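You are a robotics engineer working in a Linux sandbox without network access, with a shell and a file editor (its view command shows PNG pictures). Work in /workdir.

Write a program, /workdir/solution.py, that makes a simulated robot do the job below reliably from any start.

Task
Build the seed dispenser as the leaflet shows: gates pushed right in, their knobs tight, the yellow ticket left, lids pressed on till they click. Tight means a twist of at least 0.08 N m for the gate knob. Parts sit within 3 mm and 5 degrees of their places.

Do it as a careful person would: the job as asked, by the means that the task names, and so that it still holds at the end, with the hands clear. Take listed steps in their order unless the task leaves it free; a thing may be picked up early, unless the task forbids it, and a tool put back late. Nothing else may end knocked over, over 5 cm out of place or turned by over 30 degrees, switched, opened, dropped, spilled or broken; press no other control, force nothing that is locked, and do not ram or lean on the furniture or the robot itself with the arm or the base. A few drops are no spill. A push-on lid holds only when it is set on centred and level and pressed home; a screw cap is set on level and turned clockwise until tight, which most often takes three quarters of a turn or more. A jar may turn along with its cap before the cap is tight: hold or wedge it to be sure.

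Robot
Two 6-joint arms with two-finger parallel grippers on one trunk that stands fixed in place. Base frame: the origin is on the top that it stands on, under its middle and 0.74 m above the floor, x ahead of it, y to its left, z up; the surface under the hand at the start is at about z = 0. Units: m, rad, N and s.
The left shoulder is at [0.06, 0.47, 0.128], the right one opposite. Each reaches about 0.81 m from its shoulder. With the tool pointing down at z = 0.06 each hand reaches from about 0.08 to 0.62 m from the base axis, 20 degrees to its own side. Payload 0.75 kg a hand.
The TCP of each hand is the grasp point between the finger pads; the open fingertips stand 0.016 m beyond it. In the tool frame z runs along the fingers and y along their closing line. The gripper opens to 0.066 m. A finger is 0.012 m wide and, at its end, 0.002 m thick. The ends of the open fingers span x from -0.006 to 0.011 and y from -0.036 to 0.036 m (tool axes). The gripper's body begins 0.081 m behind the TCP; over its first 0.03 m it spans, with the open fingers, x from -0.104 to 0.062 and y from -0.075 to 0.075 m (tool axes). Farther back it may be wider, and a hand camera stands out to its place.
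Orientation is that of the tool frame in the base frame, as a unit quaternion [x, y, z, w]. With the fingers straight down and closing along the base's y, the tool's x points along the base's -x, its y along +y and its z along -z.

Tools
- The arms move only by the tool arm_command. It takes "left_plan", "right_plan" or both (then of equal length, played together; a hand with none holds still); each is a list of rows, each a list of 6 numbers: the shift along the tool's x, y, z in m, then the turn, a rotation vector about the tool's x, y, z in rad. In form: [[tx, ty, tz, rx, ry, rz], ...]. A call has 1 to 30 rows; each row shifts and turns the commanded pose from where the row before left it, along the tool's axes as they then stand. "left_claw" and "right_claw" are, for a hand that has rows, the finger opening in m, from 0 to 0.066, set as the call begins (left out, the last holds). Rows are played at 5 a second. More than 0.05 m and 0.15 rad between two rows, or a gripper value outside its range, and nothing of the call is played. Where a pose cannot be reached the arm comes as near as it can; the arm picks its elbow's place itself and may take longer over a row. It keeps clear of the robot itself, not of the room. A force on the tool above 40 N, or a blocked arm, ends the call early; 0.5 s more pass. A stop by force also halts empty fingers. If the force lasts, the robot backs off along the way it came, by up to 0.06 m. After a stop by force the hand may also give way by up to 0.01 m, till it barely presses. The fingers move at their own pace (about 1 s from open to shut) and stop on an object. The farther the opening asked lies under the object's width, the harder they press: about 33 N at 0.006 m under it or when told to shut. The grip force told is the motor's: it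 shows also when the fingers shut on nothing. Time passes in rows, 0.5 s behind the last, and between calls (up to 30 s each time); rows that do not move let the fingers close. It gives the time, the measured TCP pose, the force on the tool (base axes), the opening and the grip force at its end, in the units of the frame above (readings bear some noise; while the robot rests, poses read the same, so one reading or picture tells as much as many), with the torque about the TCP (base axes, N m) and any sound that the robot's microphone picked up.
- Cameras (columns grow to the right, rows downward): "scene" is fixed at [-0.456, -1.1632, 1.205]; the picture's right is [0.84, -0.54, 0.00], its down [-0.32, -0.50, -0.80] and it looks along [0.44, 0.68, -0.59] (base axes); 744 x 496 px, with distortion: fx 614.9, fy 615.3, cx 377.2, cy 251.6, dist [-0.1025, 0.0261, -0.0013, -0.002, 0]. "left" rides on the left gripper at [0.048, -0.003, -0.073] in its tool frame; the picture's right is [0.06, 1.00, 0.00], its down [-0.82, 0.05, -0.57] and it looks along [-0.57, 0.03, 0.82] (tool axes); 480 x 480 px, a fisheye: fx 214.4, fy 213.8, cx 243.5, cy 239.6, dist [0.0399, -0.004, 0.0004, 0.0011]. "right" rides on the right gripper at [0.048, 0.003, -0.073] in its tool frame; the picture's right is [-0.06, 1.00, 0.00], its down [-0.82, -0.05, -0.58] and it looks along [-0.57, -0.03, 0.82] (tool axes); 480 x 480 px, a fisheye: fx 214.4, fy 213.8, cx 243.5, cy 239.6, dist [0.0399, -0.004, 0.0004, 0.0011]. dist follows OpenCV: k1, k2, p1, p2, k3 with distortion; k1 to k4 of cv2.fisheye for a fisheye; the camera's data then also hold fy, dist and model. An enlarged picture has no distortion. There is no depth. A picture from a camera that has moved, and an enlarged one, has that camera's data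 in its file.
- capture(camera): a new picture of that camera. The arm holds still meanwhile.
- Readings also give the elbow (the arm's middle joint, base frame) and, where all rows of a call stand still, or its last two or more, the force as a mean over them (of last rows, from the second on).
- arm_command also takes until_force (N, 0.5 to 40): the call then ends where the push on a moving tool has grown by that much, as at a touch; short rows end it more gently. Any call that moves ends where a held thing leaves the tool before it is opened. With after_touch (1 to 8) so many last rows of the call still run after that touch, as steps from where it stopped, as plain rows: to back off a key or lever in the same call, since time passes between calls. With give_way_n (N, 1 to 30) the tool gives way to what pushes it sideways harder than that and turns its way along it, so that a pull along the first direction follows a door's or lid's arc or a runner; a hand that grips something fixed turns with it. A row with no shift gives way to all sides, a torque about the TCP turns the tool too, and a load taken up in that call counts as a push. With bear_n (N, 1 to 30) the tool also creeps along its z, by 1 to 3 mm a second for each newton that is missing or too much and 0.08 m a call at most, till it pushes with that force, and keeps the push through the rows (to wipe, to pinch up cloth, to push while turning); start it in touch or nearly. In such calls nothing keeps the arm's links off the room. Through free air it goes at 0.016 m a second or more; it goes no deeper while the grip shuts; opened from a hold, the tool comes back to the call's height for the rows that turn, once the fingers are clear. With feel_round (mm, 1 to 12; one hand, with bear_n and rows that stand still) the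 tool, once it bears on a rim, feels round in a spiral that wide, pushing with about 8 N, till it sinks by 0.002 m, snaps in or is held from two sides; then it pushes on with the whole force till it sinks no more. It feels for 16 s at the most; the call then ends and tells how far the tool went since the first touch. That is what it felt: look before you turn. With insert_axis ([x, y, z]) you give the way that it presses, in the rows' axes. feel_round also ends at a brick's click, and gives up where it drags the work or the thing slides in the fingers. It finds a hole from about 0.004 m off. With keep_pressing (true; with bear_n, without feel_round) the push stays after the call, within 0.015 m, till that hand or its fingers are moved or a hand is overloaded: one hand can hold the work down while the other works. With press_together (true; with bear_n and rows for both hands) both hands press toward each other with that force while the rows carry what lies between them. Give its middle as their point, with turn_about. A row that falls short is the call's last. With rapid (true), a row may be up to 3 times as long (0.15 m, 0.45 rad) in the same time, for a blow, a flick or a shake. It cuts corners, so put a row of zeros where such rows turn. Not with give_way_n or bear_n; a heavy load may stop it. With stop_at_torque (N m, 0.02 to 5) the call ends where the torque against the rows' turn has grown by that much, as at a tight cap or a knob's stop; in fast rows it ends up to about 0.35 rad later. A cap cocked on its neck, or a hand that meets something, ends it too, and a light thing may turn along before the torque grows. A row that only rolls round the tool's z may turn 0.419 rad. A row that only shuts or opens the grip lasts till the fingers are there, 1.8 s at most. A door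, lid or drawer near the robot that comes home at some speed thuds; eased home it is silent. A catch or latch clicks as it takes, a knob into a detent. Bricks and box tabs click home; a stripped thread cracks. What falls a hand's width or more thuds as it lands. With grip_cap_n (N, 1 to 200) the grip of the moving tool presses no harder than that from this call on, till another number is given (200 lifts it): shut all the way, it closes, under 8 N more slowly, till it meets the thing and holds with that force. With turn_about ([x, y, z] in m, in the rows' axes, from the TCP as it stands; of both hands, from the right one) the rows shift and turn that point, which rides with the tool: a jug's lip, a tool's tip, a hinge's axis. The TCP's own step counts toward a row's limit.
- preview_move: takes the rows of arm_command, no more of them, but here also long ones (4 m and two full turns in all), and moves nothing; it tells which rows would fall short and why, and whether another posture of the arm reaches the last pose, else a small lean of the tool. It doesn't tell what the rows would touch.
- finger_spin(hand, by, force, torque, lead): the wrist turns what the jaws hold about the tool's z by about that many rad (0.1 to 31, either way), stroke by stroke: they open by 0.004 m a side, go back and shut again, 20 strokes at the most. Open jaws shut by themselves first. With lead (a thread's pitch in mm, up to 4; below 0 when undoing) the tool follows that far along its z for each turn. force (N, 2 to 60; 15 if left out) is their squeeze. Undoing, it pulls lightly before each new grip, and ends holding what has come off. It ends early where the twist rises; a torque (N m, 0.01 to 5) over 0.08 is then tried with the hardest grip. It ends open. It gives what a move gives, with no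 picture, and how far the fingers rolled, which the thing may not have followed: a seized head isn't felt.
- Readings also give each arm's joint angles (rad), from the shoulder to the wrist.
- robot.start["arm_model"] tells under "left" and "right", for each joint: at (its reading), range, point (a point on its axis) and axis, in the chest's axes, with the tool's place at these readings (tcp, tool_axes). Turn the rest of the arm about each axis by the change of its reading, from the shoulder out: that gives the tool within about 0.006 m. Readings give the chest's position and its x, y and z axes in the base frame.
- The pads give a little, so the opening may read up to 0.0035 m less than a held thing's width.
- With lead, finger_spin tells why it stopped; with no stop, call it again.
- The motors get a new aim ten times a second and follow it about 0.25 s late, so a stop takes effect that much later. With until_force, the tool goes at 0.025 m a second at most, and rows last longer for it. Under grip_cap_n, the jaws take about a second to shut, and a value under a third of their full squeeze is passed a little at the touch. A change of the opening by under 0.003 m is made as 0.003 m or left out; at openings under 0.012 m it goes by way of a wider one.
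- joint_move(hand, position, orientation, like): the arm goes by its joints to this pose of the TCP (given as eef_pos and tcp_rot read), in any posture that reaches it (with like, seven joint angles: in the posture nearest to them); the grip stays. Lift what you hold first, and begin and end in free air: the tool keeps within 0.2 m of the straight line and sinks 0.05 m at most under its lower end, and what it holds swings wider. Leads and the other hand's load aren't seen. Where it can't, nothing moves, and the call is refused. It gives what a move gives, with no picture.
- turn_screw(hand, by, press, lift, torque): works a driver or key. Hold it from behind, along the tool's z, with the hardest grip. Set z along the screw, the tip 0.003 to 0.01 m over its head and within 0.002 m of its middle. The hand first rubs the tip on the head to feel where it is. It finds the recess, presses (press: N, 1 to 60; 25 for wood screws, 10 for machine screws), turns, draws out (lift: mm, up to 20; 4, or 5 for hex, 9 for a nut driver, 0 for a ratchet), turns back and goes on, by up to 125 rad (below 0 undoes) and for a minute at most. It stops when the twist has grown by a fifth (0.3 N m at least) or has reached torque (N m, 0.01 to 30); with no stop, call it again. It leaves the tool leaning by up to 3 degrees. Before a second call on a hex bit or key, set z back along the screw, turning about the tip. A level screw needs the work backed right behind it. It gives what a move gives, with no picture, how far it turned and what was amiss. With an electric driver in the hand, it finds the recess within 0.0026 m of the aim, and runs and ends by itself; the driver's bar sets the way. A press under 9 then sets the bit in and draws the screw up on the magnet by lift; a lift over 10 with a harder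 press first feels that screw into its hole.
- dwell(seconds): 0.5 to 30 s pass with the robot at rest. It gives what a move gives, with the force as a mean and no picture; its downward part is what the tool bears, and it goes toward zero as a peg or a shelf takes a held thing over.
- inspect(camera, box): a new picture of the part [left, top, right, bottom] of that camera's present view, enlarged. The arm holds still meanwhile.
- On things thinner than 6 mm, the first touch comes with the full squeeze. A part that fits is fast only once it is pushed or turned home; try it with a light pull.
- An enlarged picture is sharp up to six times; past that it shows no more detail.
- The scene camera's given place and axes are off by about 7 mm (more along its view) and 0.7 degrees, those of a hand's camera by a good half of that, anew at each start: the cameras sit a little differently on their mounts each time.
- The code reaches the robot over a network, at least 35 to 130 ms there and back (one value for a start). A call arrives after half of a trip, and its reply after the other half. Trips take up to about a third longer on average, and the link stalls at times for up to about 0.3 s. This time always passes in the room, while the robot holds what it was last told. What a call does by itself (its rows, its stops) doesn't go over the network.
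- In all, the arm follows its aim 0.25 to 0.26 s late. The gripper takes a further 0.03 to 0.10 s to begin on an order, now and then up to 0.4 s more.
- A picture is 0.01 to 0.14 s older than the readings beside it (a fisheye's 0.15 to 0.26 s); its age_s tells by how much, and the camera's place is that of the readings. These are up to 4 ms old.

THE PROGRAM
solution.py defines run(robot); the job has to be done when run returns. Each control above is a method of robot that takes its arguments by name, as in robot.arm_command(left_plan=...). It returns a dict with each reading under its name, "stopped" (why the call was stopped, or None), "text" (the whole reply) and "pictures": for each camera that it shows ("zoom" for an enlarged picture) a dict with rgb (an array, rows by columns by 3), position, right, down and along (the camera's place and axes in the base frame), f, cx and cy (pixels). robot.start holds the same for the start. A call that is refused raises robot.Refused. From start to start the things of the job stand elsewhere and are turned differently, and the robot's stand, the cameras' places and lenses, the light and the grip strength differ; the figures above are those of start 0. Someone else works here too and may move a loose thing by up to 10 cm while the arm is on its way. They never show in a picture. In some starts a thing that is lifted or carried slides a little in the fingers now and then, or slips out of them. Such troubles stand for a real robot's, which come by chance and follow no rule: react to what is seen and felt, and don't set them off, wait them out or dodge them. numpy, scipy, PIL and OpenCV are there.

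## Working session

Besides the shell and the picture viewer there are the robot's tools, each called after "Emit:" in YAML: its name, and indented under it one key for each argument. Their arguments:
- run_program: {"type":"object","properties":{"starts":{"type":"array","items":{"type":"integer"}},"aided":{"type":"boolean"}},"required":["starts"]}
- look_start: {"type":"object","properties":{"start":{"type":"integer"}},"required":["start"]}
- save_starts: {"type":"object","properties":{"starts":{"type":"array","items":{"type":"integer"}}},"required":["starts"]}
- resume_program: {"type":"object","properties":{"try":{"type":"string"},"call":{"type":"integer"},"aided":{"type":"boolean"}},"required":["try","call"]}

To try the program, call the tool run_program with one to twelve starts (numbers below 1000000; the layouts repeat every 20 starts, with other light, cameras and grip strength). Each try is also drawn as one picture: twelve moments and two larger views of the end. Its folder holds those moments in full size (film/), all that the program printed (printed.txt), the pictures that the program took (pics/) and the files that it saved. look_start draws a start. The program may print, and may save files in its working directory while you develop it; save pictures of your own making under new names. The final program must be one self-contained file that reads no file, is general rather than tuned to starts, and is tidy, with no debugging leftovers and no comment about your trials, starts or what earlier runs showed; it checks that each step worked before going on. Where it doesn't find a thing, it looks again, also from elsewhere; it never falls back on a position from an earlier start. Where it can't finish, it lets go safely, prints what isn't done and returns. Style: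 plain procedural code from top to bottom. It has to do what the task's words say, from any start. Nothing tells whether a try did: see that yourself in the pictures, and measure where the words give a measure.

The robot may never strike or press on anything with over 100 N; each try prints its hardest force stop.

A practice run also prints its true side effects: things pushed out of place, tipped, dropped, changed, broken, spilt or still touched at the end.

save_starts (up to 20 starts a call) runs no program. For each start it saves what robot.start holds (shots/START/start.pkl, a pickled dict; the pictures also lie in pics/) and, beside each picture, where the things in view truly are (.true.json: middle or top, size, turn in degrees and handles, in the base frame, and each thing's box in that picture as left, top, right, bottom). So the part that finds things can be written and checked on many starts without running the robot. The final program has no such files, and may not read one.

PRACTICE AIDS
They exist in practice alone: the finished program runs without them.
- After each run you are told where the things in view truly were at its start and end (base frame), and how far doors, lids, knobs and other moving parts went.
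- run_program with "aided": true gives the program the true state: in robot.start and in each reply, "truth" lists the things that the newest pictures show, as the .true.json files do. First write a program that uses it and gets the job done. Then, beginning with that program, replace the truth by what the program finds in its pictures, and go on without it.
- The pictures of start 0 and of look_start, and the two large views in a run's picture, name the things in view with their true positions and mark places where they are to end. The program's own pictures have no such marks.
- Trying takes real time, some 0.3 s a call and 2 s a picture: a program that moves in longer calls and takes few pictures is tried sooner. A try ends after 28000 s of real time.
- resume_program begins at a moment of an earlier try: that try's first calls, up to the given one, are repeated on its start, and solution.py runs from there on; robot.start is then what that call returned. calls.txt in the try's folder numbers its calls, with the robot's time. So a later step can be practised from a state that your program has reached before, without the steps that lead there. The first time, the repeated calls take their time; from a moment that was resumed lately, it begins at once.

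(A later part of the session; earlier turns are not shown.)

```bash
cd /workdir && cat src/a_geom.py src/b_parts.py src/c_kin.py
```

```text
from itertools import product
from types import SimpleNamespace

import cv2
import numpy as np
from scipy.spatial import ConvexHull
from scipy.spatial.transform import Rotation

MM = 0.001
DEG = np.pi / 180


# ---------------------------------------------------------------- poses

def turn(vector):
    return cv2.Rodrigues(np.array(vector, float))[0]


def pose(x=0.0, y=0.0, z=0.0, yaw=0.0, pitch=0.0, roll=0.0):
    """A 4x4 pose from a place in m and angles in degrees."""
    T = np.eye(4)
    T[:3, :3] = turn([0, 0, yaw * DEG]) @ turn([0, pitch * DEG, 0]) @ turn([roll * DEG, 0, 0])
    T[:3, 3] = x, y, z
    return T


def inv(T):
    U = np.eye(4)
    U[:3, :3] = T[:3, :3].T
    U[:3, 3] = -T[:3, :3].T @ T[:3, 3]
    return U


def carry(T, points):
    return np.asarray(points) @ T[:3, :3].T + T[:3, 3]


def twist(d):
    """The pose made of the shift d[:3] and the rotation vector d[3:]."""
    T = np.eye(4)
    T[:3, :3] = turn(d[3:])
    T[:3, 3] = d[:3]
    return T


def untwist(T):
    sine = 0.5 * np.array([T[2, 1] - T[1, 2], T[0, 2] - T[2, 0], T[1, 0] - T[0, 1]])
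    angle = np.arctan2(np.linalg.norm(sine), 0.5 * (np.trace(T[:3, :3]) - 1))
    vector = sine / np.sinc(angle / np.pi) if angle < 3 else Rotation.from_matrix(T[:3, :3]).as_rotvec()
    return np.concatenate([T[:3, 3], vector])


def skew(v):
    return np.array([[0, -v[2], v[1]], [v[2], 0, -v[0]], [-v[1], v[0], 0]])


def adjoint(T):
    """Takes a small motion in the frame T to the same motion in T's parent frame."""
    A = np.zeros((6, 6))
    A[:3, :3] = A[3:, 3:] = T[:3, :3]
    A[:3, 3:] = skew(T[:3, 3]) @ T[:3, :3]
    return A


def spread(shift, angle):
    """A pose covariance from standard deviations in mm and degrees."""
    return np.diag(np.r_[np.ones(3) * shift * MM, np.ones(3) * angle * DEG] ** 2)


def yaw_of(T):
    return np.degrees(np.arctan2(T[1, 0], T[0, 0]))


# ---------------------------------------------------------------- solid models

def box(x0, x1, y0, y1, z0, z1):
    return [(x, y, z) for x in (x0, x1) for y in (y0, y1) for z in (z0, z1)]


def slab(x, y, dx, dy, z0, z1):
    return box(x - dx / 2, x + dx / 2, y - dy / 2, y + dy / 2, z0, z1)


def prism(outline, z0, z1):
    return [(x, y, z) for x, y in outline for z in (z0, z1)]


def frame(x, y, dx, dy, hx, hy, z0, z1, bevel=0.0):
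    """Four walls, dx by dy outside, round a hole of hx by hy whose upper edge may be bevelled."""
    def section(outer, inner):
        top = [(inner / 2, z1 - bevel), (inner / 2 + bevel, z1)] if bevel else [(inner / 2, z1)]
        return [(inner / 2, z0), (outer / 2, z0), (outer / 2, z1)] + top
    return [[(x + s * a, y + b, z) for a, z in section(dx, hx) for b in (-dy / 2, dy / 2)] for s in (-1, 1)] + \
           [[(x + b, y + s * a, z) for a, z in section(dy, hy) for b in (-dx / 2, dx / 2)] for s in (-1, 1)]


def faces_of(corners):
    planes = []
    for plane in ConvexHull(corners).equations:
        if not any(np.allclose(plane, other, atol=1e-6) for other in planes):
            planes.append(plane)
    return np.array(planes)


def stack_planes(solids):
    planes = [faces_of(corners) for corners in solids]
    most = max(len(p) for p in planes)
    return np.array([np.vstack([p] + [p[:1]] * (most - len(p))) for p in planes])


def build_model(solids, clear=(), spacing=2.0):
    """Points along the creases of a union of convex solids, given by their corners in mm."""
    every = [np.array(s, float) * MM for s in list(solids) + list(clear)]
    planes = stack_planes(every)
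    points, tangents = [], []
    for corners in every:
        faces = faces_of(corners)
        on = np.abs(corners @ faces[:, :3].T + faces[:, 3]) < 1e-7
        for i in range(len(corners)):
            for j in range(i):
                if (on[i] & on[j]).sum() < 2:
                    continue
                way = corners[j] - corners[i]
                length = np.linalg.norm(way)
                count = int(round(length / (spacing * MM)))
                for t in (np.arange(count) + 0.5) / max(count, 1):
                    points.append(corners[i] + t * way)
                    tangents.append(way / length)
    points, tangents = np.array(points), np.array(tangents)
    u = np.cross(tangents, np.eye(3)[np.abs(tangents).argmin(1)])
    u /= np.linalg.norm(u, axis=1, keepdims=True)
    v = np.cross(tangents, u)
    filled = np.zeros(len(points), int)
    for a in (np.arange(24) + 0.5) * np.pi / 12:
        probe = points + 0.1 * MM * (np.cos(a) * u + np.sin(a) * v)
        filled += ((planes[:, :, :3] @ probe.T + planes[:, :, 3:]).max(1) < 0).any(0)
    keep = np.flatnonzero((filled != 12) & (filled < 24))
    cells = np.c_[np.round(points[keep] / (0.5 * MM)), np.round(np.abs(tangents[keep]))]
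    keep = keep[np.sort(np.unique(cells, axis=0, return_index=True)[1])]
    corners = np.vstack(every)
    return {"points": points[keep], "tangents": tangents[keep], "opaque": planes[:len(solids)], "planes": planes,
            "low": corners.min(0), "high": corners.max(0)}


def hidden(points, eye, planes):
    """Which points a set of convex solids hides from the eye."""
    if not len(planes) or not len(points):
        return np.zeros(len(points), bool)
    a = (planes[:, :, :3] @ points.T + planes[:, :, 3:] + 0.05 * MM).astype(np.float32)
    b = (planes[:, :, :3] @ eye + planes[:, :, 3]).astype(np.float32)[:, :, None]
    closing = a - b
    t = a / np.where(np.abs(closing) < 1e-9, -1e-9, closing)
    enter = np.where(closing > 1e-9, t, 0).max(1).clip(0)
    leave = np.where(closing > 1e-9, 1, t).min(1).clip(None, 1)
    return (enter < leave).any(0)


def merge(placed):
    """One model made of several (model, pose) pairs."""
    most = max(m["opaque"].shape[1] for m, T in placed)
    opaque = [np.concatenate([m["opaque"]] + [m["opaque"][:, :1]] * (most - m["opaque"].shape[1]), 1) @ inv(T)
              for m, T in placed]
    points = np.vstack([carry(T, m["points"]) for m, T in placed])
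    return {"points": points, "opaque": np.vstack(opaque), "low": points.min(0), "high": points.max(0),
            "tangents": np.vstack([m["tangents"] @ T[:3, :3].T for m, T in placed])}


def corners_of(model):
    return np.array(box(*np.c_[model["low"], model["high"]].ravel()))


def middle_of(model):
    return (model["low"] + model["high"]) / 2


def radius_of(model):
    return np.linalg.norm(model["high"] - model["low"]) / 2


# ---------------------------------------------------------------- the parts (mm; x away from the front, y left, z up)

def ring(x, radius, count):
    return [(x + radius * np.cos(a), radius * np.sin(a)) for a in np.arange(count) * 2 * np.pi / count]


SIDES = (1, -1)
SHAPES = {
    "foot": [slab(0, 0, 139, 199, 0, 12)] + frame(0, 0, 107, 148, 102, 142, 12, 17)
    + [wall for s in SIDES for wall in frame(0, s * 84, 98.8, 20.8, 90.8, 12.8, 12, 36, 1)],
    "panel": [slab(0, 0, 90, 12, 1, 111) + slab(0, 0, 88, 10, 0, 112)],
    "pan": [slab(0, 0, 100, 140, 0, 2)] + frame(0, 0, 100, 140, 95.6, 135.6, 0, 18),
    "grid": frame(0, 0, 93, 133, 85.5, 126, 0, 13) + [slab(0, k * 21.2, 93, 4, 0, 13) for k in range(-2, 3)],
    "bracket": [box(-49, 49, -26.3, 26.3, 16, 32), box(41, 45, -59, 59, 32, 48)]
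    + [solid for s in SIDES for solid in (box(s * 18.8, s * 49, -94, 94, 16, 32), box(-49, 49, s * 63.7, s * 94, 16, 32),
                                          box(-49, 49, s * 74.6, s * 94, 0, 32))],
    "spout": frame(0, 0, 36, 36, 28, 28, 0, 36) + frame(0, 0, 56, 56, 28, 28, 36, 39.5)
    + frame(0, 0, 56, 56, 28, 28, 45.2, 49) + frame(0, 0, 49, 49, 40.7, 40.7, 49, 64, 1)
    + [box(-38, -28, -28, 28, 36, 39.5), box(25, 28, -28, 28, 39.5, 45.2)]
    + [prism([(-38, s * 28), (-38, s * 23), (-34, s * 20.4), (28, s * 20.4), (28, s * 28)], 39.5, 45.2) for s in SIDES],
    "gate": [prism([(x, s * y) for x, y in ((-49, 12), (-39, 20), (46, 20), (49, 17)) for s in SIDES], 0, 3.8),
             slab(-36, 0, 15.7, 15.7, 3.8, 17), prism(ring(-36, 3, 6), 17, 27)],
    "knob": [prism(ring(0, 13, 12), 0, 20)],
    "hopper": frame(-42.6, 0, 9.8, 50, 3.8, 43.8, 88.5, 104, 0.8) + [slab(-42.6, 0, 9.8, 50, 88.5, 90.5)]
    + [[(-22 + k * x, s * y, z) for x, z in ((1.9, 40), (4.9, 40), (4.9, 107), (3.9, 107), (1.9, 105)) for y in (22, 26)]
       for k in SIDES for s in SIDES],
    "pane": [slab(0, 0, 3, 51, 0, 62)],
    "ticket": [slab(0, 0, 3, 43, 0, 45)],
    "lid": [slab(0, 0, 68.5, 50.5, 0, 6.5), slab(0, 0, 75.6, 57.6, 6.5, 8.9), slab(0, 0, 30.3, 6.9, 8.9, 23)],
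    "block": [slab(0, 0, 112, 80, 0, 23.6)],
    "rack": [slab(0, 0, 151, 65, 0, 15.7)],
}
SEE_THROUGH = {"hopper": frame(0, 0, 76, 58, 70, 52, 40, 115) + frame(0, 0, 40, 40, 34, 34, 0, 15.7)}
MODELS = {kind: build_model(solids, SEE_THROUGH.get(kind, ())) for kind, solids in SHAPES.items()}

# What stands in the two holders at the start.
CONTENTS = {
    "block": [("panel 1", pose(0, 0.024, 0.006)), ("panel 2", pose(0, -0.024, 0.006))],
    "rack": [(name, pose(x, 0, 0.006)) for name, x in
             (("ticket 1", -0.06), ("ticket 2", -0.02), ("pane 1", 0.02), ("pane 2", 0.06))],
}

# The hand in the tool frame. A finger's y counts outward from its tip's face.
FINGER_LINES = [((8.95, 0, 16), (-1.14, 0, 16)), ((-1.14, 0, 16), (-19.08, 5.02, -36)),
                ((9, 1.38, 16), (14.22, 13.14, -10)), ((8.95, 0, 16), (15.97, 3.88, -20)),
                ((2.8, 1.76, -1.69), (6.25, 3.75, -20)), ((2.8, 1.76, -1.69), (-7.07, 4.57, -30))]
FINGER = [[(x, y, 16.3) for x in (-1.5, 9.3) for y in (0, 1.6)] + [(x, y, -45) for x in (-23, 25) for y in (5.5, 27)],
          box(-24, 28, 6, 28, -81, -45)]
FINGERS = {s: build_model([np.multiply(solid, (1, s, 1)) for solid in FINGER], spacing=3.5) for s in SIDES}
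PALM = build_model([box(-23, 23, -75, 75, -118, -81), box(20, 62, -10, 10, -106, -82), box(-108, -20, -24, 24, -152, -105),
                    box(-30, 30, -36, 36, -230, -118)], spacing=9)
ARM_LINK = build_model([box(-34, 34, -34, 34, 20, 330)], spacing=20)
POLE = build_model([slab(20, 0, 60, 60, 0, 1000), slab(20, 0, 130, 130, 0, 50)], spacing=100)


def kind_of(name):
    return name.split()[0]


def finger_creases(opening):
    """The creases of both fingers that the hand's own camera sees."""
    lines = np.array([np.add(line, (0, opening / MM / 2, 0)) * (1, s, 1) for line in FINGER_LINES for s in SIDES]) * MM
    way = lines[:, 1] - lines[:, 0]
    points = (lines[:, :1] + np.linspace(0.06, 0.97, 20)[:, None] * way[:, None]).reshape(-1, 3)
    return {"points": points, "tangents": np.repeat(way / np.linalg.norm(way, axis=1, keepdims=True), 20, 0),
            "opaque": np.zeros((0, 4, 4)), "low": points.min(0), "high": points.max(0)}


# ---------------------------------------------------------------- the arms' kinematics

HANDS = ("left", "right")
SHOULDER = {"left": np.array([0.06, 0.47, 0.128]), "right": np.array([0.06, -0.47, 0.128])}
MIRROR = {"left": np.array([-1, 1, 1, -1, 1, -1]), "right": np.ones(6)}
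UPPER_ARM, FOREARM, WRIST = np.array([0.05955, 0, 0.3]), 0.3, 0.1997
LINKS = np.array([[0, 0, 0], [0, 0, 0], UPPER_ARM, [0, 0, FOREARM], [0, 0, 0], [0, 0, 0]])
AXES = np.eye(3)[[2, 1, 1, 2, 1, 2]]
LOWEST = np.array([-2.95, -1.75, 0.45, -2.95, -1.75, -2.95])
HIGHEST = np.array([2.95, 1.17, 2.9, 2.95, 2.14, 2.95])


def arm_frames(hand, q):
    """The tool's pose at the joint angles q, and the place and axis of each joint."""
    R, at = np.eye(3), SHOULDER[hand]
    places, axes = [], []
    for link, axis, sign, angle in zip(LINKS, AXES, MIRROR[hand], q):
        at = at + R @ link
        places.append(at)
        axes.append(R @ axis * sign)
        R = R @ turn(axis * sign * angle)
    T = np.eye(4)
    T[:3, :3], T[:3, 3] = R, at + WRIST * R[:, 2]
    return T, np.array(places), np.array(axes)


def tool_at(hand, q):
    return arm_frames(hand, q)[0]


def jacobian(hand, q):
    """How the tool moves (base axes) with each joint."""
    T, places, axes = arm_frames(hand, q)
    return np.vstack([np.cross(axes, T[:3, 3] - places).T, axes.T])


def joints_for(hand, T):
    """The joint angles that put the tool at T with the wrist bent down, or None if there are none."""
    x, y, z = T[:3, 3] - WRIST * T[:3, 2] - SHOULDER[hand]
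    upper, lean = np.linalg.norm(UPPER_ARM), np.arctan2(UPPER_ARM[0], UPPER_ARM[2])
    cosine = (x * x + y * y + z * z - upper ** 2 - FOREARM ** 2) / (2 * upper * FOREARM)
    if abs(cosine) > 1:
        return None
    bend, waist = np.arccos(cosine), np.arctan2(y, x)
    shoulder = np.arctan2(np.hypot(x, y), z) - np.arctan2(FOREARM * np.sin(bend), upper + FOREARM * cosine) - lean
    M = (turn([0, 0, waist]) @ turn([0, shoulder + bend + lean, 0])).T @ T[:3, :3]
    q = MIRROR[hand] * [waist, shoulder, bend + lean, np.arctan2(M[1, 2], M[0, 2]), np.arccos(M[2, 2].clip(-1, 1)),
                        np.arctan2(M[2, 1], -M[2, 0])]
    return q if (q > LOWEST).all() and (q < HIGHEST).all() and q[4] > 0.25 else None


def read_joints(reply, hand):
    """The joint angles of a reply, refined by its finer reading of the tool's place."""
    q = np.array(reply[hand + "_joint angles"])[[0, 1, 3, 4, 5, 6]]
    J = jacobian(hand, q)[:3]
    miss = reply[hand + "_eef_pos"] - tool_at(hand, q)[:3, 3]
    return q + J.T @ np.linalg.solve(J @ J.T + 0.01 * np.eye(3), miss)


def camera_pose(picture):
    u, _, v = np.linalg.svd(np.c_[picture["right"], picture["down"], picture["along"]])
    C = np.eye(4)
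    C[:3, :3], C[:3, 3] = u @ v, picture["position"]
    return C


def pointing(x, y, z, yaw=0.0, tilt=0.0):
    """A tool pose with the fingers down, closing along y and the camera in front, turned by yaw and
    then tilted about the closing line so that the fingers point away from the camera's side."""
    return pose(x, y, z, yaw, 180 - tilt)


def weight_on_joints(hand, q):
    """Roughly the torque that the arm's own weight puts on each joint."""
    T, places, axes = arm_frames(hand, q)
    torque = np.zeros(6)
    for weight, at, joints in ((8, places[1:3].mean(0), 2), (7, places[2:4].mean(0), 3), (9, places[3] + 0.07 * T[:3, 2], 6)):
        arm = at - places[:joints]
        torque[:joints] += weight * (arm[:, 0] * axes[:joints, 1] - arm[:, 1] * axes[:joints, 0])
    return torque
```

```bash
cd /workdir && cat src/d_edge.py src/e_belief.py src/f_move.py
```

```text
# ---------------------------------------------------------------- fitting models to pictures

def project(view, points):
    return points[..., :2] / points[..., 2:] * view["f"] + [view["cx"], view["cy"]]


def prepare(picture):
    """Adds the picture's tones, stretched in the shadows, and the grain of their slopes."""
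    view = dict(picture)
    view["tone"] = cv2.GaussianBlur(np.log(picture["rgb"].astype(np.float32) + 40), (0, 0), 0.7)
    slope = np.linalg.norm(view["tone"][:, 2:] - view["tone"][:, :-2], axis=2) / 2
    view["grain"] = max(0.003, float(np.median(slope)))
    return view


def sight(view, model, T, blockers=(), margin=3):
    """The model's visible crease points at the pose T (camera frame), with their picture normals and
    how far they move along these for a small motion of the model."""
    X = carry(T, model["points"])
    X[:, 2] = X[:, 2].clip(0.005)
    uv = project(view, X)
    size = view["rgb"].shape[1::-1]
    index = np.flatnonzero((X[:, 2] > 0.01) & (uv > margin).all(1) & (uv < np.subtract(size, margin + 1)).all(1))
    index = index[~hidden(model["points"][index], inv(T)[:3, 3], model["opaque"])]
    for other, U in blockers:
        back = inv(U)
        index = index[~hidden(carry(back, X[index]), back[:3, 3], other["opaque"])]
    X, uv = X[index], uv[index]
    way = model["tangents"][index] @ T[:3, :3].T
    flat = way[:, :2] - X[:, :2] / X[:, 2:] * way[:, 2:]
    length = np.linalg.norm(flat, axis=1) + 1e-9
    normal = np.c_[-flat[:, 1], flat[:, 0]] / length[:, None]
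    pull = np.c_[normal, -(normal * X[:, :2]).sum(1) / X[:, 2]] * (view["f"] / X[:, 2:]) @ T[:3, :3]
    return {"index": index, "uv": uv, "normal": normal, "weight": length.clip(0, 1),
            "J": np.c_[pull, np.cross(model["points"][index], pull)]}


def edges_along(view, uv, normal, reach):
    """For each point, the strength (0 to 1) and exact offset of the picture's edges along its normal."""
    steps = np.arange(-reach - 2, reach + 3, dtype=np.float32)
    side = np.c_[normal[:, 1], -normal[:, 0]]
    slopes = []
    for aside in (-3, -1.5, 0, 1.5, 3):
        at = (uv + aside * side)[:, None, :] + steps[None, :, None] * normal[:, None, :]
        line = cv2.remap(view["tone"], at.astype(np.float32), None, cv2.INTER_LINEAR, borderMode=cv2.BORDER_REPLICATE)
        slopes.append((line[:, 2:] - line[:, :-2]) / 2)
    slope = np.linalg.norm(sum(slopes), axis=2) / 5
    uneven = np.linalg.norm(slopes[0] + slopes[1] - slopes[3] - slopes[4], axis=2) / 4
    before, here, after = slope[:, :-2], slope[:, 1:-1], slope[:, 2:]
    clean = (here - uneven[:, 1:-1] - 0.5 * view["grain"]).clip(0)
    strength = np.where((here > before) & (here >= after), clean ** 2 / (clean ** 2 + (3 * view["grain"]) ** 2), 0)
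    strength *= 0.6 + 0.4 * here / (here + 0.1)
    offset = steps[2:-2] + (0.5 * (after - before) / np.maximum(2 * here - before - after, 1e-6)).clip(-0.5, 0.5)
    return strength, offset


def gather(views, model, T, blockers):
    """sight() for several views, whose entry 'eye' is the camera's pose in the frame of T."""
    return [sight(v, model, inv(v["eye"]) @ T, [(m, inv(v["eye"]) @ U) for m, U in blockers]) for v in views]


def measure(views, seen, reach):
    found = [edges_along(v, s["uv"], s["normal"], reach) for v, s in zip(views, seen) if len(s["uv"])]
    weight = np.concatenate([s["weight"] for s in seen])
    return np.vstack([f[0] for f in found]) * weight[:, None], np.vstack([f[1] for f in found]), weight


def attraction(strength, offset, width):
    """For each place along a point's normal: how well the best edge nearby suits, and where it is."""
    span = int(2.5 * width) + 1
    size = strength.shape[1]
    padded = np.pad(strength, ((0, 0), (span, span)))
    where = np.pad(offset, ((0, 0), (span, span)))
    best, power, target = np.zeros_like(strength), np.zeros_like(strength), np.zeros_like(offset)
    for k in range(2 * span + 1):
        value = padded[:, k:k + size] * np.float32(np.exp(-0.5 * ((k - span) / width) ** 2))
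        better = value > best
        best = np.where(better, value, best)
        power = np.where(better, padded[:, k:k + size], power)
        target = np.where(better, where[:, k:k + size], target)
    return power, target


def settle(A, strength, offset, z, widths, keep, centre=0):
    """Moves many guesses z (whitened pose changes) to their nearest fits; the best come first."""
    rows = np.arange(len(A))
    reach = strength.shape[1] // 2
    outer = (A[:, :, None] * A[:, None, :]).reshape(len(A), -1)
    share = min(1.0, 60 / len(A))
    for width, count in zip(widths, keep):
        power, target = attraction(strength, offset, width)
        for step in range(5):
            s = z @ A.T
            cell = np.rint(s + reach).astype(int).clip(0, 2 * reach)
            aim = target[rows, cell]
            w = power[rows, cell] * np.exp(-0.5 * ((aim - s) / width) ** 2) * share
            score = w.sum(1) - 0.25 * ((z + centre) ** 2).sum(1)
            if step in (0, 4):
                order = np.argsort(-score)[:count]
                z, w, aim, score = z[order], w[order], aim[order], score[order]
            if step < 4:
                w = w / width ** 2
                H = (w @ outer).reshape(len(z), A.shape[1], -1) + np.eye(A.shape[1])
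                z = np.linalg.solve(H, ((w * aim) @ A - centre)[:, :, None])[:, :, 0]
    return z, score, H[0]


def polish(views, model, T, prior, root, blockers):
    """The nearest fit to T, its covariance, and how much of the model it finds in the pictures."""
    for widths in ((2.0, 1.2), (1.0, 0.7)):
        seen = gather(views, model, T, blockers)
        J = np.vstack([s["J"] for s in seen])
        if len(J) < 12:
            return {"pose": T, "cov": root @ root.T, "match": 0.0, "score": 0.0, "count": len(J)}
        strength, offset, weight = measure(views, seen, 6)
        centre = np.linalg.solve(root, untwist(inv(prior) @ T))
        z, score, H = settle(J @ root, strength, offset, np.zeros((1, 6)), widths, (1, 1), centre)
        T = T @ twist(root @ z[0])
    near = (strength * np.exp(-0.5 * (offset - (J @ root @ z[0])[:, None]) ** 2)).max(1)
    match = near.sum() / weight.sum()
    return {"pose": T, "cov": root @ np.linalg.inv(H) @ root.T, "match": match, "count": len(J),
            "score": 60 * match - 0.25 * ((centre + z[0]) ** 2).sum()}


def fit(views, model, prior, cov, blockers=()):
    """The model's pose that suits the pictures best, near a prior pose with the covariance cov (model axes)."""
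    root = np.linalg.cholesky(cov + 1e-12 * np.eye(6))
    seen = gather(views, model, prior, blockers)
    total = sum(len(s["uv"]) for s in seen)
    if total < 12:
        return {"pose": prior, "cov": cov, "match": 0.0, "score": 0.0, "count": total}
    dice = np.random.default_rng(0)
    for s in seen:
        chosen = dice.random(len(s["uv"])) < 400 / total
        s.update({key: value[chosen] for key, value in s.items()})
    A = np.vstack([s["J"] for s in seen]) @ root
    blur = np.percentile(np.linalg.norm(A, axis=1), 80)
    strength, offset, _ = measure(views, seen, int(np.clip(3 * blur, 6, 90)))
    width = float(np.clip(blur / 5, 1.5, 5))
    z = dice.normal(size=(5000 if blur > 4 else 300, 6)) * 1.2
    z[0] = 0
    z = settle(A.astype(np.float32), strength, offset, z.astype(np.float32), (width, 0.6 * width + 0.4, 1.2), (300, 100, 60))[0]
    starts = []
    for guess in z:
        if len(starts) < 3 and all(np.sqrt(np.mean((A @ (guess - other)) ** 2)) > 1.5 for other in starts):
            starts.append(guess)
    fits = [polish(views, model, prior @ twist(root @ guess), prior, root, blockers) for guess in starts]
    return max(fits, key=lambda f: f["score"])


def edge_maps(view, cell):
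    """For eight directions, how near each place of the picture lies to an edge that runs that way.
    The maps are coarser than the picture by the factor cell."""
    shrink = max(1.0, cell / 2.5)
    tone = view["tone"]
    if shrink > 1:
        tone = cv2.resize(tone, None, fx=1 / shrink, fy=1 / shrink, interpolation=cv2.INTER_AREA)
    gx, gy = cv2.Sobel(tone, cv2.CV_32F, 1, 0, scale=0.125), cv2.Sobel(tone, cv2.CV_32F, 0, 1, scale=0.125)
    xx, yy, xy = [cv2.GaussianBlur(p.sum(2), (0, 0), 0.8) for p in (gx * gx, gy * gy, gx * gy)]
    power = np.hypot(xx - yy, 2 * xy)
    angle = 0.5 * np.arctan2(2 * xy, xx - yy)
    strength = power / (power + max(0.025, 4 * view["grain"]) ** 2)
    radius = cell / shrink
    disc = cv2.getStructuringElement(cv2.MORPH_ELLIPSE, (2 * int(0.5 * radius + 0.5) + 1,) * 2)
    maps = []
    for k in range(8):
        near = cv2.dilate(strength * np.cos(angle - k * np.pi / 8) ** 16, disc)
        near = cv2.GaussianBlur(near, (0, 0), 0.6 * radius) - 0.6 * cv2.GaussianBlur(near, (0, 0), 4 * radius)
        maps.append(np.pad(near[1:-1, 1:-1], 1))
    return np.array(maps), shrink


def sweep(view, model, around, reach, turn, step=0.003, most=6):
    """Likely poses of a model that is shifted by up to reach (along x and y) and turned by up to
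    turn degrees from the pose around, staying on its level."""
    back = inv(view["eye"])
    depth = max(0.05, carry(back, around[:3, 3])[2])
    maps, shrink = edge_maps(view, step * view["f"] / depth)
    rows, columns = maps.shape[1:]
    grid = np.stack(np.meshgrid(*[np.arange(-r, r + step / 2, step) for r in np.ones(2) * reach]), -1)
    shifts = (grid.reshape(-1, 2) @ back[:3, :2].T).astype(np.float32)
    radius = np.percentile(np.linalg.norm(model["points"][:, :2], axis=1), 80)
    count = int(np.ceil(turn * DEG * radius / (1.3 * step)))
    found = []
    wide = dict(view, f=1.0, cx=50.0, cy=50.0, rgb=np.empty((100, 100, 0)))
    for yaw in np.linspace(-turn, turn, 2 * count + 1):
        T = pose(*around[:3, 3]) @ pose(yaw=yaw) @ pose(*-around[:3, 3]) @ around
        seen = sight(wide, model, back @ T)
        usable = np.flatnonzero(seen["weight"] > 0.4)
        if len(usable) < 8:
            continue
        chosen = usable[np.linspace(0, len(usable) - 1, min(len(usable), 130)).astype(int)]
        layer = np.rint(np.arctan2(seen["normal"][chosen, 1], seen["normal"][chosen, 0]) * 8 / np.pi).astype(int) % 8
        X = carry(back @ T, model["points"][seen["index"][chosen]]).astype(np.float32)
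        scale = np.float32(view["f"] / shrink) / (X[:, 2:] + shifts[:, 2]).clip(0.01)
        u = ((X[:, :1] + shifts[:, 0]) * scale + np.float32((view["cx"] + 0.5) / shrink)).clip(0, columns - 1)
        v = ((X[:, 1:2] + shifts[:, 1]) * scale + np.float32((view["cy"] + 0.5) / shrink)).clip(0, rows - 1)
        cells = (layer[:, None].astype(np.int32) * rows + v.astype(np.int32)) * columns + u.astype(np.int32)
        score = maps.ravel()[cells].mean(0).reshape(grid.shape[:2])
        for i, j in np.argwhere((score == cv2.dilate(score, np.ones((5, 5)))) & (score > 0.6 * score.max())):
            found.append((score[i, j], pose(*grid[i, j]) @ T))
    best = []
    for score, T in sorted(found, key=lambda f: -f[0]):
        if all(np.linalg.norm(untwist(inv(T) @ other) * [1, 1, 1, radius, radius, radius]) > 3 * step for other in best):
            best.append(T)
            if len(best) == most:
                break
    return best


# ---------------------------------------------------------------- what is known about where things are
#
# One Kalman filter holds the arms' errors, the cameras' places and every part's pose in the frame of what
# carries it (the table, a hand or another part). Each entry has six uncertain numbers.

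state = SimpleNamespace()
DRIFT = spread(0.8, 0.25)


class Trouble(Exception):
    """A step did not go as it should."""


def believe(name, parent, value, cov):
    """Starts a new estimate, independent of all others."""
    if name not in state.slot:
        state.slot[name] = slice(len(state.cov), len(state.cov) + 6)
        state.cov = np.pad(state.cov, (0, 6))
    slot = state.slot[name]
    state.cov[slot, :] = state.cov[:, slot] = 0
    state.cov[slot, slot] = cov
    state.value[name], state.parent[name] = value, parent


def loosen(name, cov):
    state.cov[state.slot[name], state.slot[name]] += cov


def start_beliefs(robot):
    state.robot, state.reply = robot, robot.start
    state.slot, state.value, state.parent, state.cov = {}, {}, {}, np.zeros((0, 0))
    state.q, state.aim, state.looked_from, state.way, state.grip = {}, {}, {}, {}, {}
    state.unsure = set()
    state.things, state.mounted = [], {("foot", 0): "foot"}
    state.lens = {hand: {key: robot.start["pictures"][hand][key] for key in ("f", "fy", "cx", "cy", "dist")} for hand in HANDS}
    for hand in HANDS:
        state.q[hand] = state.aim[hand] = state.looked_from[hand] = read_joints(robot.start, hand)
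        mount = inv(tool_at(hand, state.q[hand])) @ camera_pose(robot.start["pictures"][hand])
        believe(hand + " offsets", None, np.zeros(6), np.eye(6) * (1.5 * DEG) ** 2)
        believe(hand + " sag", None, np.zeros(6), np.diag(np.array([0.01, 0.25, 0.35, 1, 1, 0.01]) * DEG) ** 2)
        believe(hand + " base", None, pose(*SHOULDER[hand]), spread(2, 0.3))
        believe(hand + " drift", None, np.eye(4), DRIFT)
        believe(hand + " camera", hand, mount, spread(3.5, 0.6))
        believe(hand + " fingers", hand, np.eye(4), spread((2, 0.3, 1), (0.3, 1, 0.3)))


def true_tool(hand, q):
    """Where the tool truly is when the joints read q."""
    T = tool_at(hand, q + state.value[hand + " offsets"] + state.value[hand + " sag"] * weight_on_joints(hand, q))
    T[:3, 3] -= SHOULDER[hand]
    return state.value[hand + " base"] @ T @ state.value[hand + " drift"]


def where(name):
    """A thing's believed pose in the base frame."""
    if name is None:
        return np.eye(4)
    if name in HANDS:
        return state.tool[name]
    return where(state.parent[name]) @ state.value[name]


def refresh():
    state.tool = {hand: true_tool(hand, state.q[hand]) for hand in HANDS}


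def dependence(name):
    """How a thing's pose (as a motion in the base frame) depends on the filter's numbers."""
    if name is None:
        return np.zeros((6, len(state.cov)))
    if name not in HANDS:
        J = dependence(state.parent[name])
        J[:, state.slot[name]] = adjoint(where(name))
        return J
    J = dependence(None)
    _, places, axes = arm_frames(name, state.q[name])
    J[:, state.slot[name + " offsets"]] = np.vstack([np.cross(places, axes).T, axes.T])
    J[:, state.slot[name + " sag"]] = J[:, state.slot[name + " offsets"]] * weight_on_joints(name, state.q[name])
    J[:, state.slot[name + " base"]] = adjoint(state.value[name + " base"])
    J[:, state.slot[name + " drift"]] = adjoint(where(name))
    return J


def relative(name, other):
    """How a thing's pose against another's depends on the filter's numbers, and its covariance (own axes)."""
    H = adjoint(inv(where(name))) @ (dependence(name) - dependence(other))
    return H, H @ state.cov @ H.T


def let_drift():
    """What is left of an arm's error after calibration changes as the arm moves."""
    for hand in HANDS:
        moved = np.linalg.norm((state.q[hand] - state.looked_from[hand]) * [1, 1, 1, 0.6, 0.6, 0.4])
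        if moved < 1e-3:
            continue
        kept = 0.99 * np.exp(-0.5 * (moved / 0.35) ** 2)
        name = hand + " drift"
        state.value[name] = twist(kept * untwist(state.value[name]))
        state.cov[state.slot[name], :] *= kept
        state.cov[:, state.slot[name]] *= kept
        loosen(name, (1 - kept ** 2) * DRIFT)
        state.looked_from[hand] = state.q[hand]
    refresh()


def absorb(H, information, pull):
    """Takes in a measurement of H times the filter's numbers, given as its information matrix and vector."""
    PH = state.cov @ H.T
    gain = PH @ np.linalg.inv(np.eye(6) + information @ H @ PH)
    change = gain @ pull
    state.cov -= gain @ information @ PH.T
    state.cov = (state.cov + state.cov.T) / 2
    for name, slot in state.slot.items():
        value = state.value[name]
        state.value[name] = value + change[slot] if value.ndim == 1 else value @ twist(change[slot])
    refresh()


def carried_by(name, carrier):
    while name is not None and name != carrier:
        name = state.parent.get(name)
    return name == carrier


def held_in(hand):
    return [name for name in state.things if state.parent[name] == hand]


def opening_of(hand):
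    return state.reply[hand + "_opening"]


def hand_bodies(T, opening):
    return [(FINGERS[s], T @ pose(0, s * opening / 2)) for s in SIDES] + [(PALM, T)]


def link_bodies(hand, q):
    _, places, axes = arm_frames(hand, q)
    bodies = []
    for start, end in ((places[1], places[2]), (places[2], places[3])):
        along = (end - start) / np.linalg.norm(end - start)
        T = pose(*start)
        T[:3, :3] = np.c_[np.cross(axes[1], along), axes[1], along]
        bodies.append((ARM_LINK, T))
    return bodies


def arm_bodies(hand):
    return hand_bodies(where(hand), opening_of(hand)) + link_bodies(hand, state.q[hand])


def thing_bodies(but=()):
    return [(MODELS[kind_of(name)], where(name)) for name in state.things if name not in but]


def other_hand(hand):
    return HANDS[1 - HANDS.index(hand)]


# ---------------------------------------------------------------- moving

# How far a joint's command goes before the joint turns back; the shoulder's grows with its load (per N m).
FRICTION = np.array([0.08, 0, 0.15, 0.15, 0.15, 0.15]) * DEG
SHOULDER_FRICTION = 0.13 * DEG
PARKED = {"left": pointing(0.27, 0.42, 0.26), "right": pointing(0.25, -0.36, 0.26)}


def note(reply):
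    state.reply = reply
    for hand in HANDS:
        state.q[hand] = read_joints(reply, hand)
    refresh()
    return reply


def joints_to(hand, T):
    """The joint readings at which the tool is truly at T, or None if it is out of reach."""
    wanted = T
    for attempt in range(3):
        q = joints_for(hand, wanted)
        if q is None:
            return None
        wanted = wanted @ inv(true_tool(hand, q)) @ T
    return joints_for(hand, wanted)


def reach_for(hand, T):
    q = joints_to(hand, T)
    if q is None:
        raise Trouble("the %s arm can't reach where it has to" % hand)
    return q


def span(hand, a, b):
    """How far the tool's far ends move between two sets of joint angles."""
    d = untwist(inv(tool_at(hand, a)) @ tool_at(hand, b))
    return max(np.linalg.norm(d[:3]), 0.25 * np.linalg.norm(d[3:]), 0.25 * np.abs(b - a).max())


def subdivide(hand, path, step):
    points = [path[0]]
    for end in path[1:]:
        start = points[-1]
        middle = (start + end) / 2
        count = int(np.ceil((span(hand, start, middle) + span(hand, middle, end)) / step - 1e-6))
        points += [start + (end - start) * (k + 1) / count for k in range(count)]
    return points


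def lose_aim(hand):
    """After a stop, or a move that the robot made by itself, its command is known only roughly."""
    state.aim[hand] = state.q[hand]
    state.unsure.add(hand)


def regain_aim(hand):
    if hand in state.unsure:
        state.unsure.remove(hand)
        T, state.aim[hand] = tool_at(hand, state.q[hand]), state.q[hand]
        note(state.robot.joint_move(hand=hand, position=T[:3, 3].tolist(),
                                    orientation=Rotation.from_matrix(T[:3, :3]).as_quat().tolist()))


def send(hand, path, step=0.025, rest=0, claw=None):
    """Commands the arm along joint angles, at most step a row, and then rests for some rows."""
    poses = [tool_at(hand, q) for q in subdivide(hand, [state.aim[hand]] + list(path), step)]
    rows = [untwist(inv(a) @ b).tolist() for a, b in zip(poses, poses[1:])] + [[0.0] * 6] * max(rest, 2 - len(poses))
    for first in range(0, len(rows), 30):
        order = {hand + "_plan": rows[first:first + 30]}
        if claw is not None:
            order[hand + "_claw"] = float(np.clip(claw, 0, 0.066))
        if note(state.robot.arm_command(**order))["stopped"]:
            lose_aim(hand)
            raise Trouble("the %s arm was stopped: %s" % (hand, state.reply["stopped"]))
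    state.aim[hand] = path[-1]


def set_claw(hand, opening):
    send(hand, [state.aim[hand]], rest=2, claw=opening)
    for attempt in range(4):
        before = opening_of(hand)
        send(hand, [state.aim[hand]])
        if abs(opening_of(hand) - before) < 0.0004:
            break


def slack(hand, change):
    """What a change of the joints needs on top to get over their friction."""
    way = np.sign(change) * (np.abs(change) > np.array([0.02, 0.1, 0.02, 0.02, 0.02, 0.02]) * DEG)
    extra = np.where(way != state.way[hand], way * FRICTION, 0)
    state.way[hand] = np.where(way != 0, way, state.way[hand])
    lead = (state.aim[hand] - state.q[hand])[1]
    if way[1] > 0:
        extra[1] = max(0, 0.05 * DEG - lead)
    if way[1] < 0:
        extra[1] = min(0, -SHOULDER_FRICTION * weight_on_joints(hand, state.q[hand])[1] - lead)
    return extra


def nudge(hand, T, point=(0, 0, 0)):
    """Moves the command by as much as a point of the tool is off its place at the true pose T."""
    here = where(hand)
    skewed = untwist(inv(here) @ T)[3:]
    U = here @ twist(np.r_[0, 0, 0, 0.7 * skewed * max(0, 1 - 0.25 * DEG / (np.linalg.norm(skewed) + 1e-9))])
    U[:3, 3] += carry(T, point) - carry(U, point)
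    change = reach_for(hand, U) - reach_for(hand, here)
    send(hand, [state.aim[hand] + change + slack(hand, change)], 0.01)


def steer(hand, T, point=(0, 0, 0), within=1.0, tries=5):
    """Brings a point of the tool to within so many mm of its place at the pose T."""
    for attempt in range(tries):
        if np.abs(carry(T, point) - carry(where(hand), point)).max() < within * MM:
            break
        nudge(hand, T, point)


def glide(hand, T, step=0.012, rest=0):
    """A straight move to the true pose T."""
    start = where(hand)
    change = untwist(inv(start) @ T)
    count = max(1, int(np.ceil(max(np.linalg.norm(change[:3]), 0.25 * np.linalg.norm(change[3:])) / step)))
    path = [reach_for(hand, start @ twist(change * k / count)) for k in range(count + 1)]
    offset = state.aim[hand] - path[0] + slack(hand, path[-1] - path[0])
    send(hand, [q + offset for q in path[1:]], 0.03, rest)


def raised(T, height):
    return pose(0, 0, height) @ T


def backed(T, distance):
    return T @ pose(0, 0, -distance)


# ---------------------------------------------------------------- keeping clear

def obstacles_for(hand, but=(), other_arm=True, extra=()):
    """All that a hand must not meet, with the bounds that make a quick first test."""
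    bodies = thing_bodies(list(but) + held_in(hand)) + [(POLE, np.eye(4))] + state.unknown + list(extra)
    if other_arm:
        bodies += arm_bodies(other_hand(hand))
    return {"bodies": [(model, inv(T)) for model, T in bodies],
            "low": np.array([carry(T, corners_of(model)).min(0) for model, T in bodies]),
            "high": np.array([carry(T, corners_of(model)).max(0) for model, T in bodies])}


def some_points(model):
    return model["points"][::max(1, len(model["points"]) // 200)]


def gap_to(model, points, enough):
    points = points[((points > model["low"] - enough) & (points < model["high"] + enough)).all(1)]
    return (model["planes"][:, :, :3] @ points.T + model["planes"][:, :, 3:]).max(1).min() if len(points) else enough


def clearance(bodies, obstacles, enough=0.02, floor=True):
    """The least gap between some bodies and the obstacles or the table, told up to enough."""
    least = enough
    for model, T in bodies:
        points = carry(T, some_points(model))
        least = min(least, points[:, 2].min() if floor else least)
        near = (obstacles["low"] < points.max(0) + enough).all(1) & (obstacles["high"] > points.min(0) - enough).all(1)
        for k in np.flatnonzero(near):
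            other, back = obstacles["bodies"][k]
            least = min(least, gap_to(other, carry(back, points), enough),
                        gap_to(model, carry(inv(back @ T), some_points(other)), enough))
    return least


def arm_clearance(hand, q, obstacles, opening=None, enough=0.02):
    T = true_tool(hand, q)
    bodies = hand_bodies(T, opening_of(hand) if opening is None else opening) + link_bodies(hand, q)
    return clearance(bodies + [(MODELS[kind_of(name)], T @ state.value[name]) for name in held_in(hand)], obstacles, enough)


def lifted(q, angle):
    """The same posture with the upper arm drawn back, which raises the hand and brings it in."""
    return (q + np.array([0, -1, 0.25, 0, 0.5, 0]) * angle).clip(LOWEST, HIGHEST)


def find_path(hand, goal):
    """Joint angles by which the arm gets to the goal in free air, or None."""
    start, obstacles = state.q[hand], obstacles_for(hand)
    ends = [(true_tool(hand, q)[:3, 3], arm_clearance(hand, q, obstacles)) for q in (start, goal)]

    def free(a, b):
        for q in subdivide(hand, [a, b], 0.015)[1:]:
            at = true_tool(hand, q)[:3, 3]
            needed = min([0.018] + [0.6 * gap + 0.1 * np.linalg.norm(at - end) - 0.001 for end, gap in ends])
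            if arm_clearance(hand, q, obstacles) < needed:
                return False
        return True

    def ways_out(q):
        ways = []
        for back in (0, 0.06, 0.13):
            first = joints_for(hand, backed(tool_at(hand, q), back)) if back else q
            if first is not None and free(q, first):
                for angle in (0, 0.1, 0.2, 0.35, 0.5, 0.7, 0.9):
                    if not free(first, lifted(first, angle)):
                        break
                    ways.append((3 * back + angle, [first, lifted(first, angle)]))
        return ways

    if free(start, goal):
        return [goal]
    pairs = [(a + b, out, home) for (a, out), (b, home) in product(ways_out(start), ways_out(goal))]
    for _, out, home in sorted(pairs, key=lambda pair: pair[0])[:150]:
        if free(out[-1], home[-1]):
            return out + home[::-1] + [goal]
    return None


def travel(hand, T, claw=None, rest=2):
    """Takes the tool through free air to the true pose T."""
    regain_aim(hand)
    goal = reach_for(hand, T)
    path = find_path(hand, goal)
    if path is None and not state.parked[other_hand(hand)]:
        park(other_hand(hand))
        path = find_path(hand, goal)
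    if path is None:
        raise Trouble("the %s arm has no free way" % hand)
    state.parked[hand] = False
    path = subdivide(hand, [state.aim[hand]] + path, 0.028)[1:]
    last = path[-2] if len(path) > 1 else state.aim[hand]
    send(hand, path[:-1] + [last + (goal - last) * share for share in (0.6, 0.9, 1)], 0.034, rest, claw)
    state.way[hand] = np.sign(goal - last)


def park(hand):
    if not state.parked[hand]:
        state.parked[hand] = True
        travel(hand, PARKED[hand], rest=0)
        state.parked[hand] = True
```

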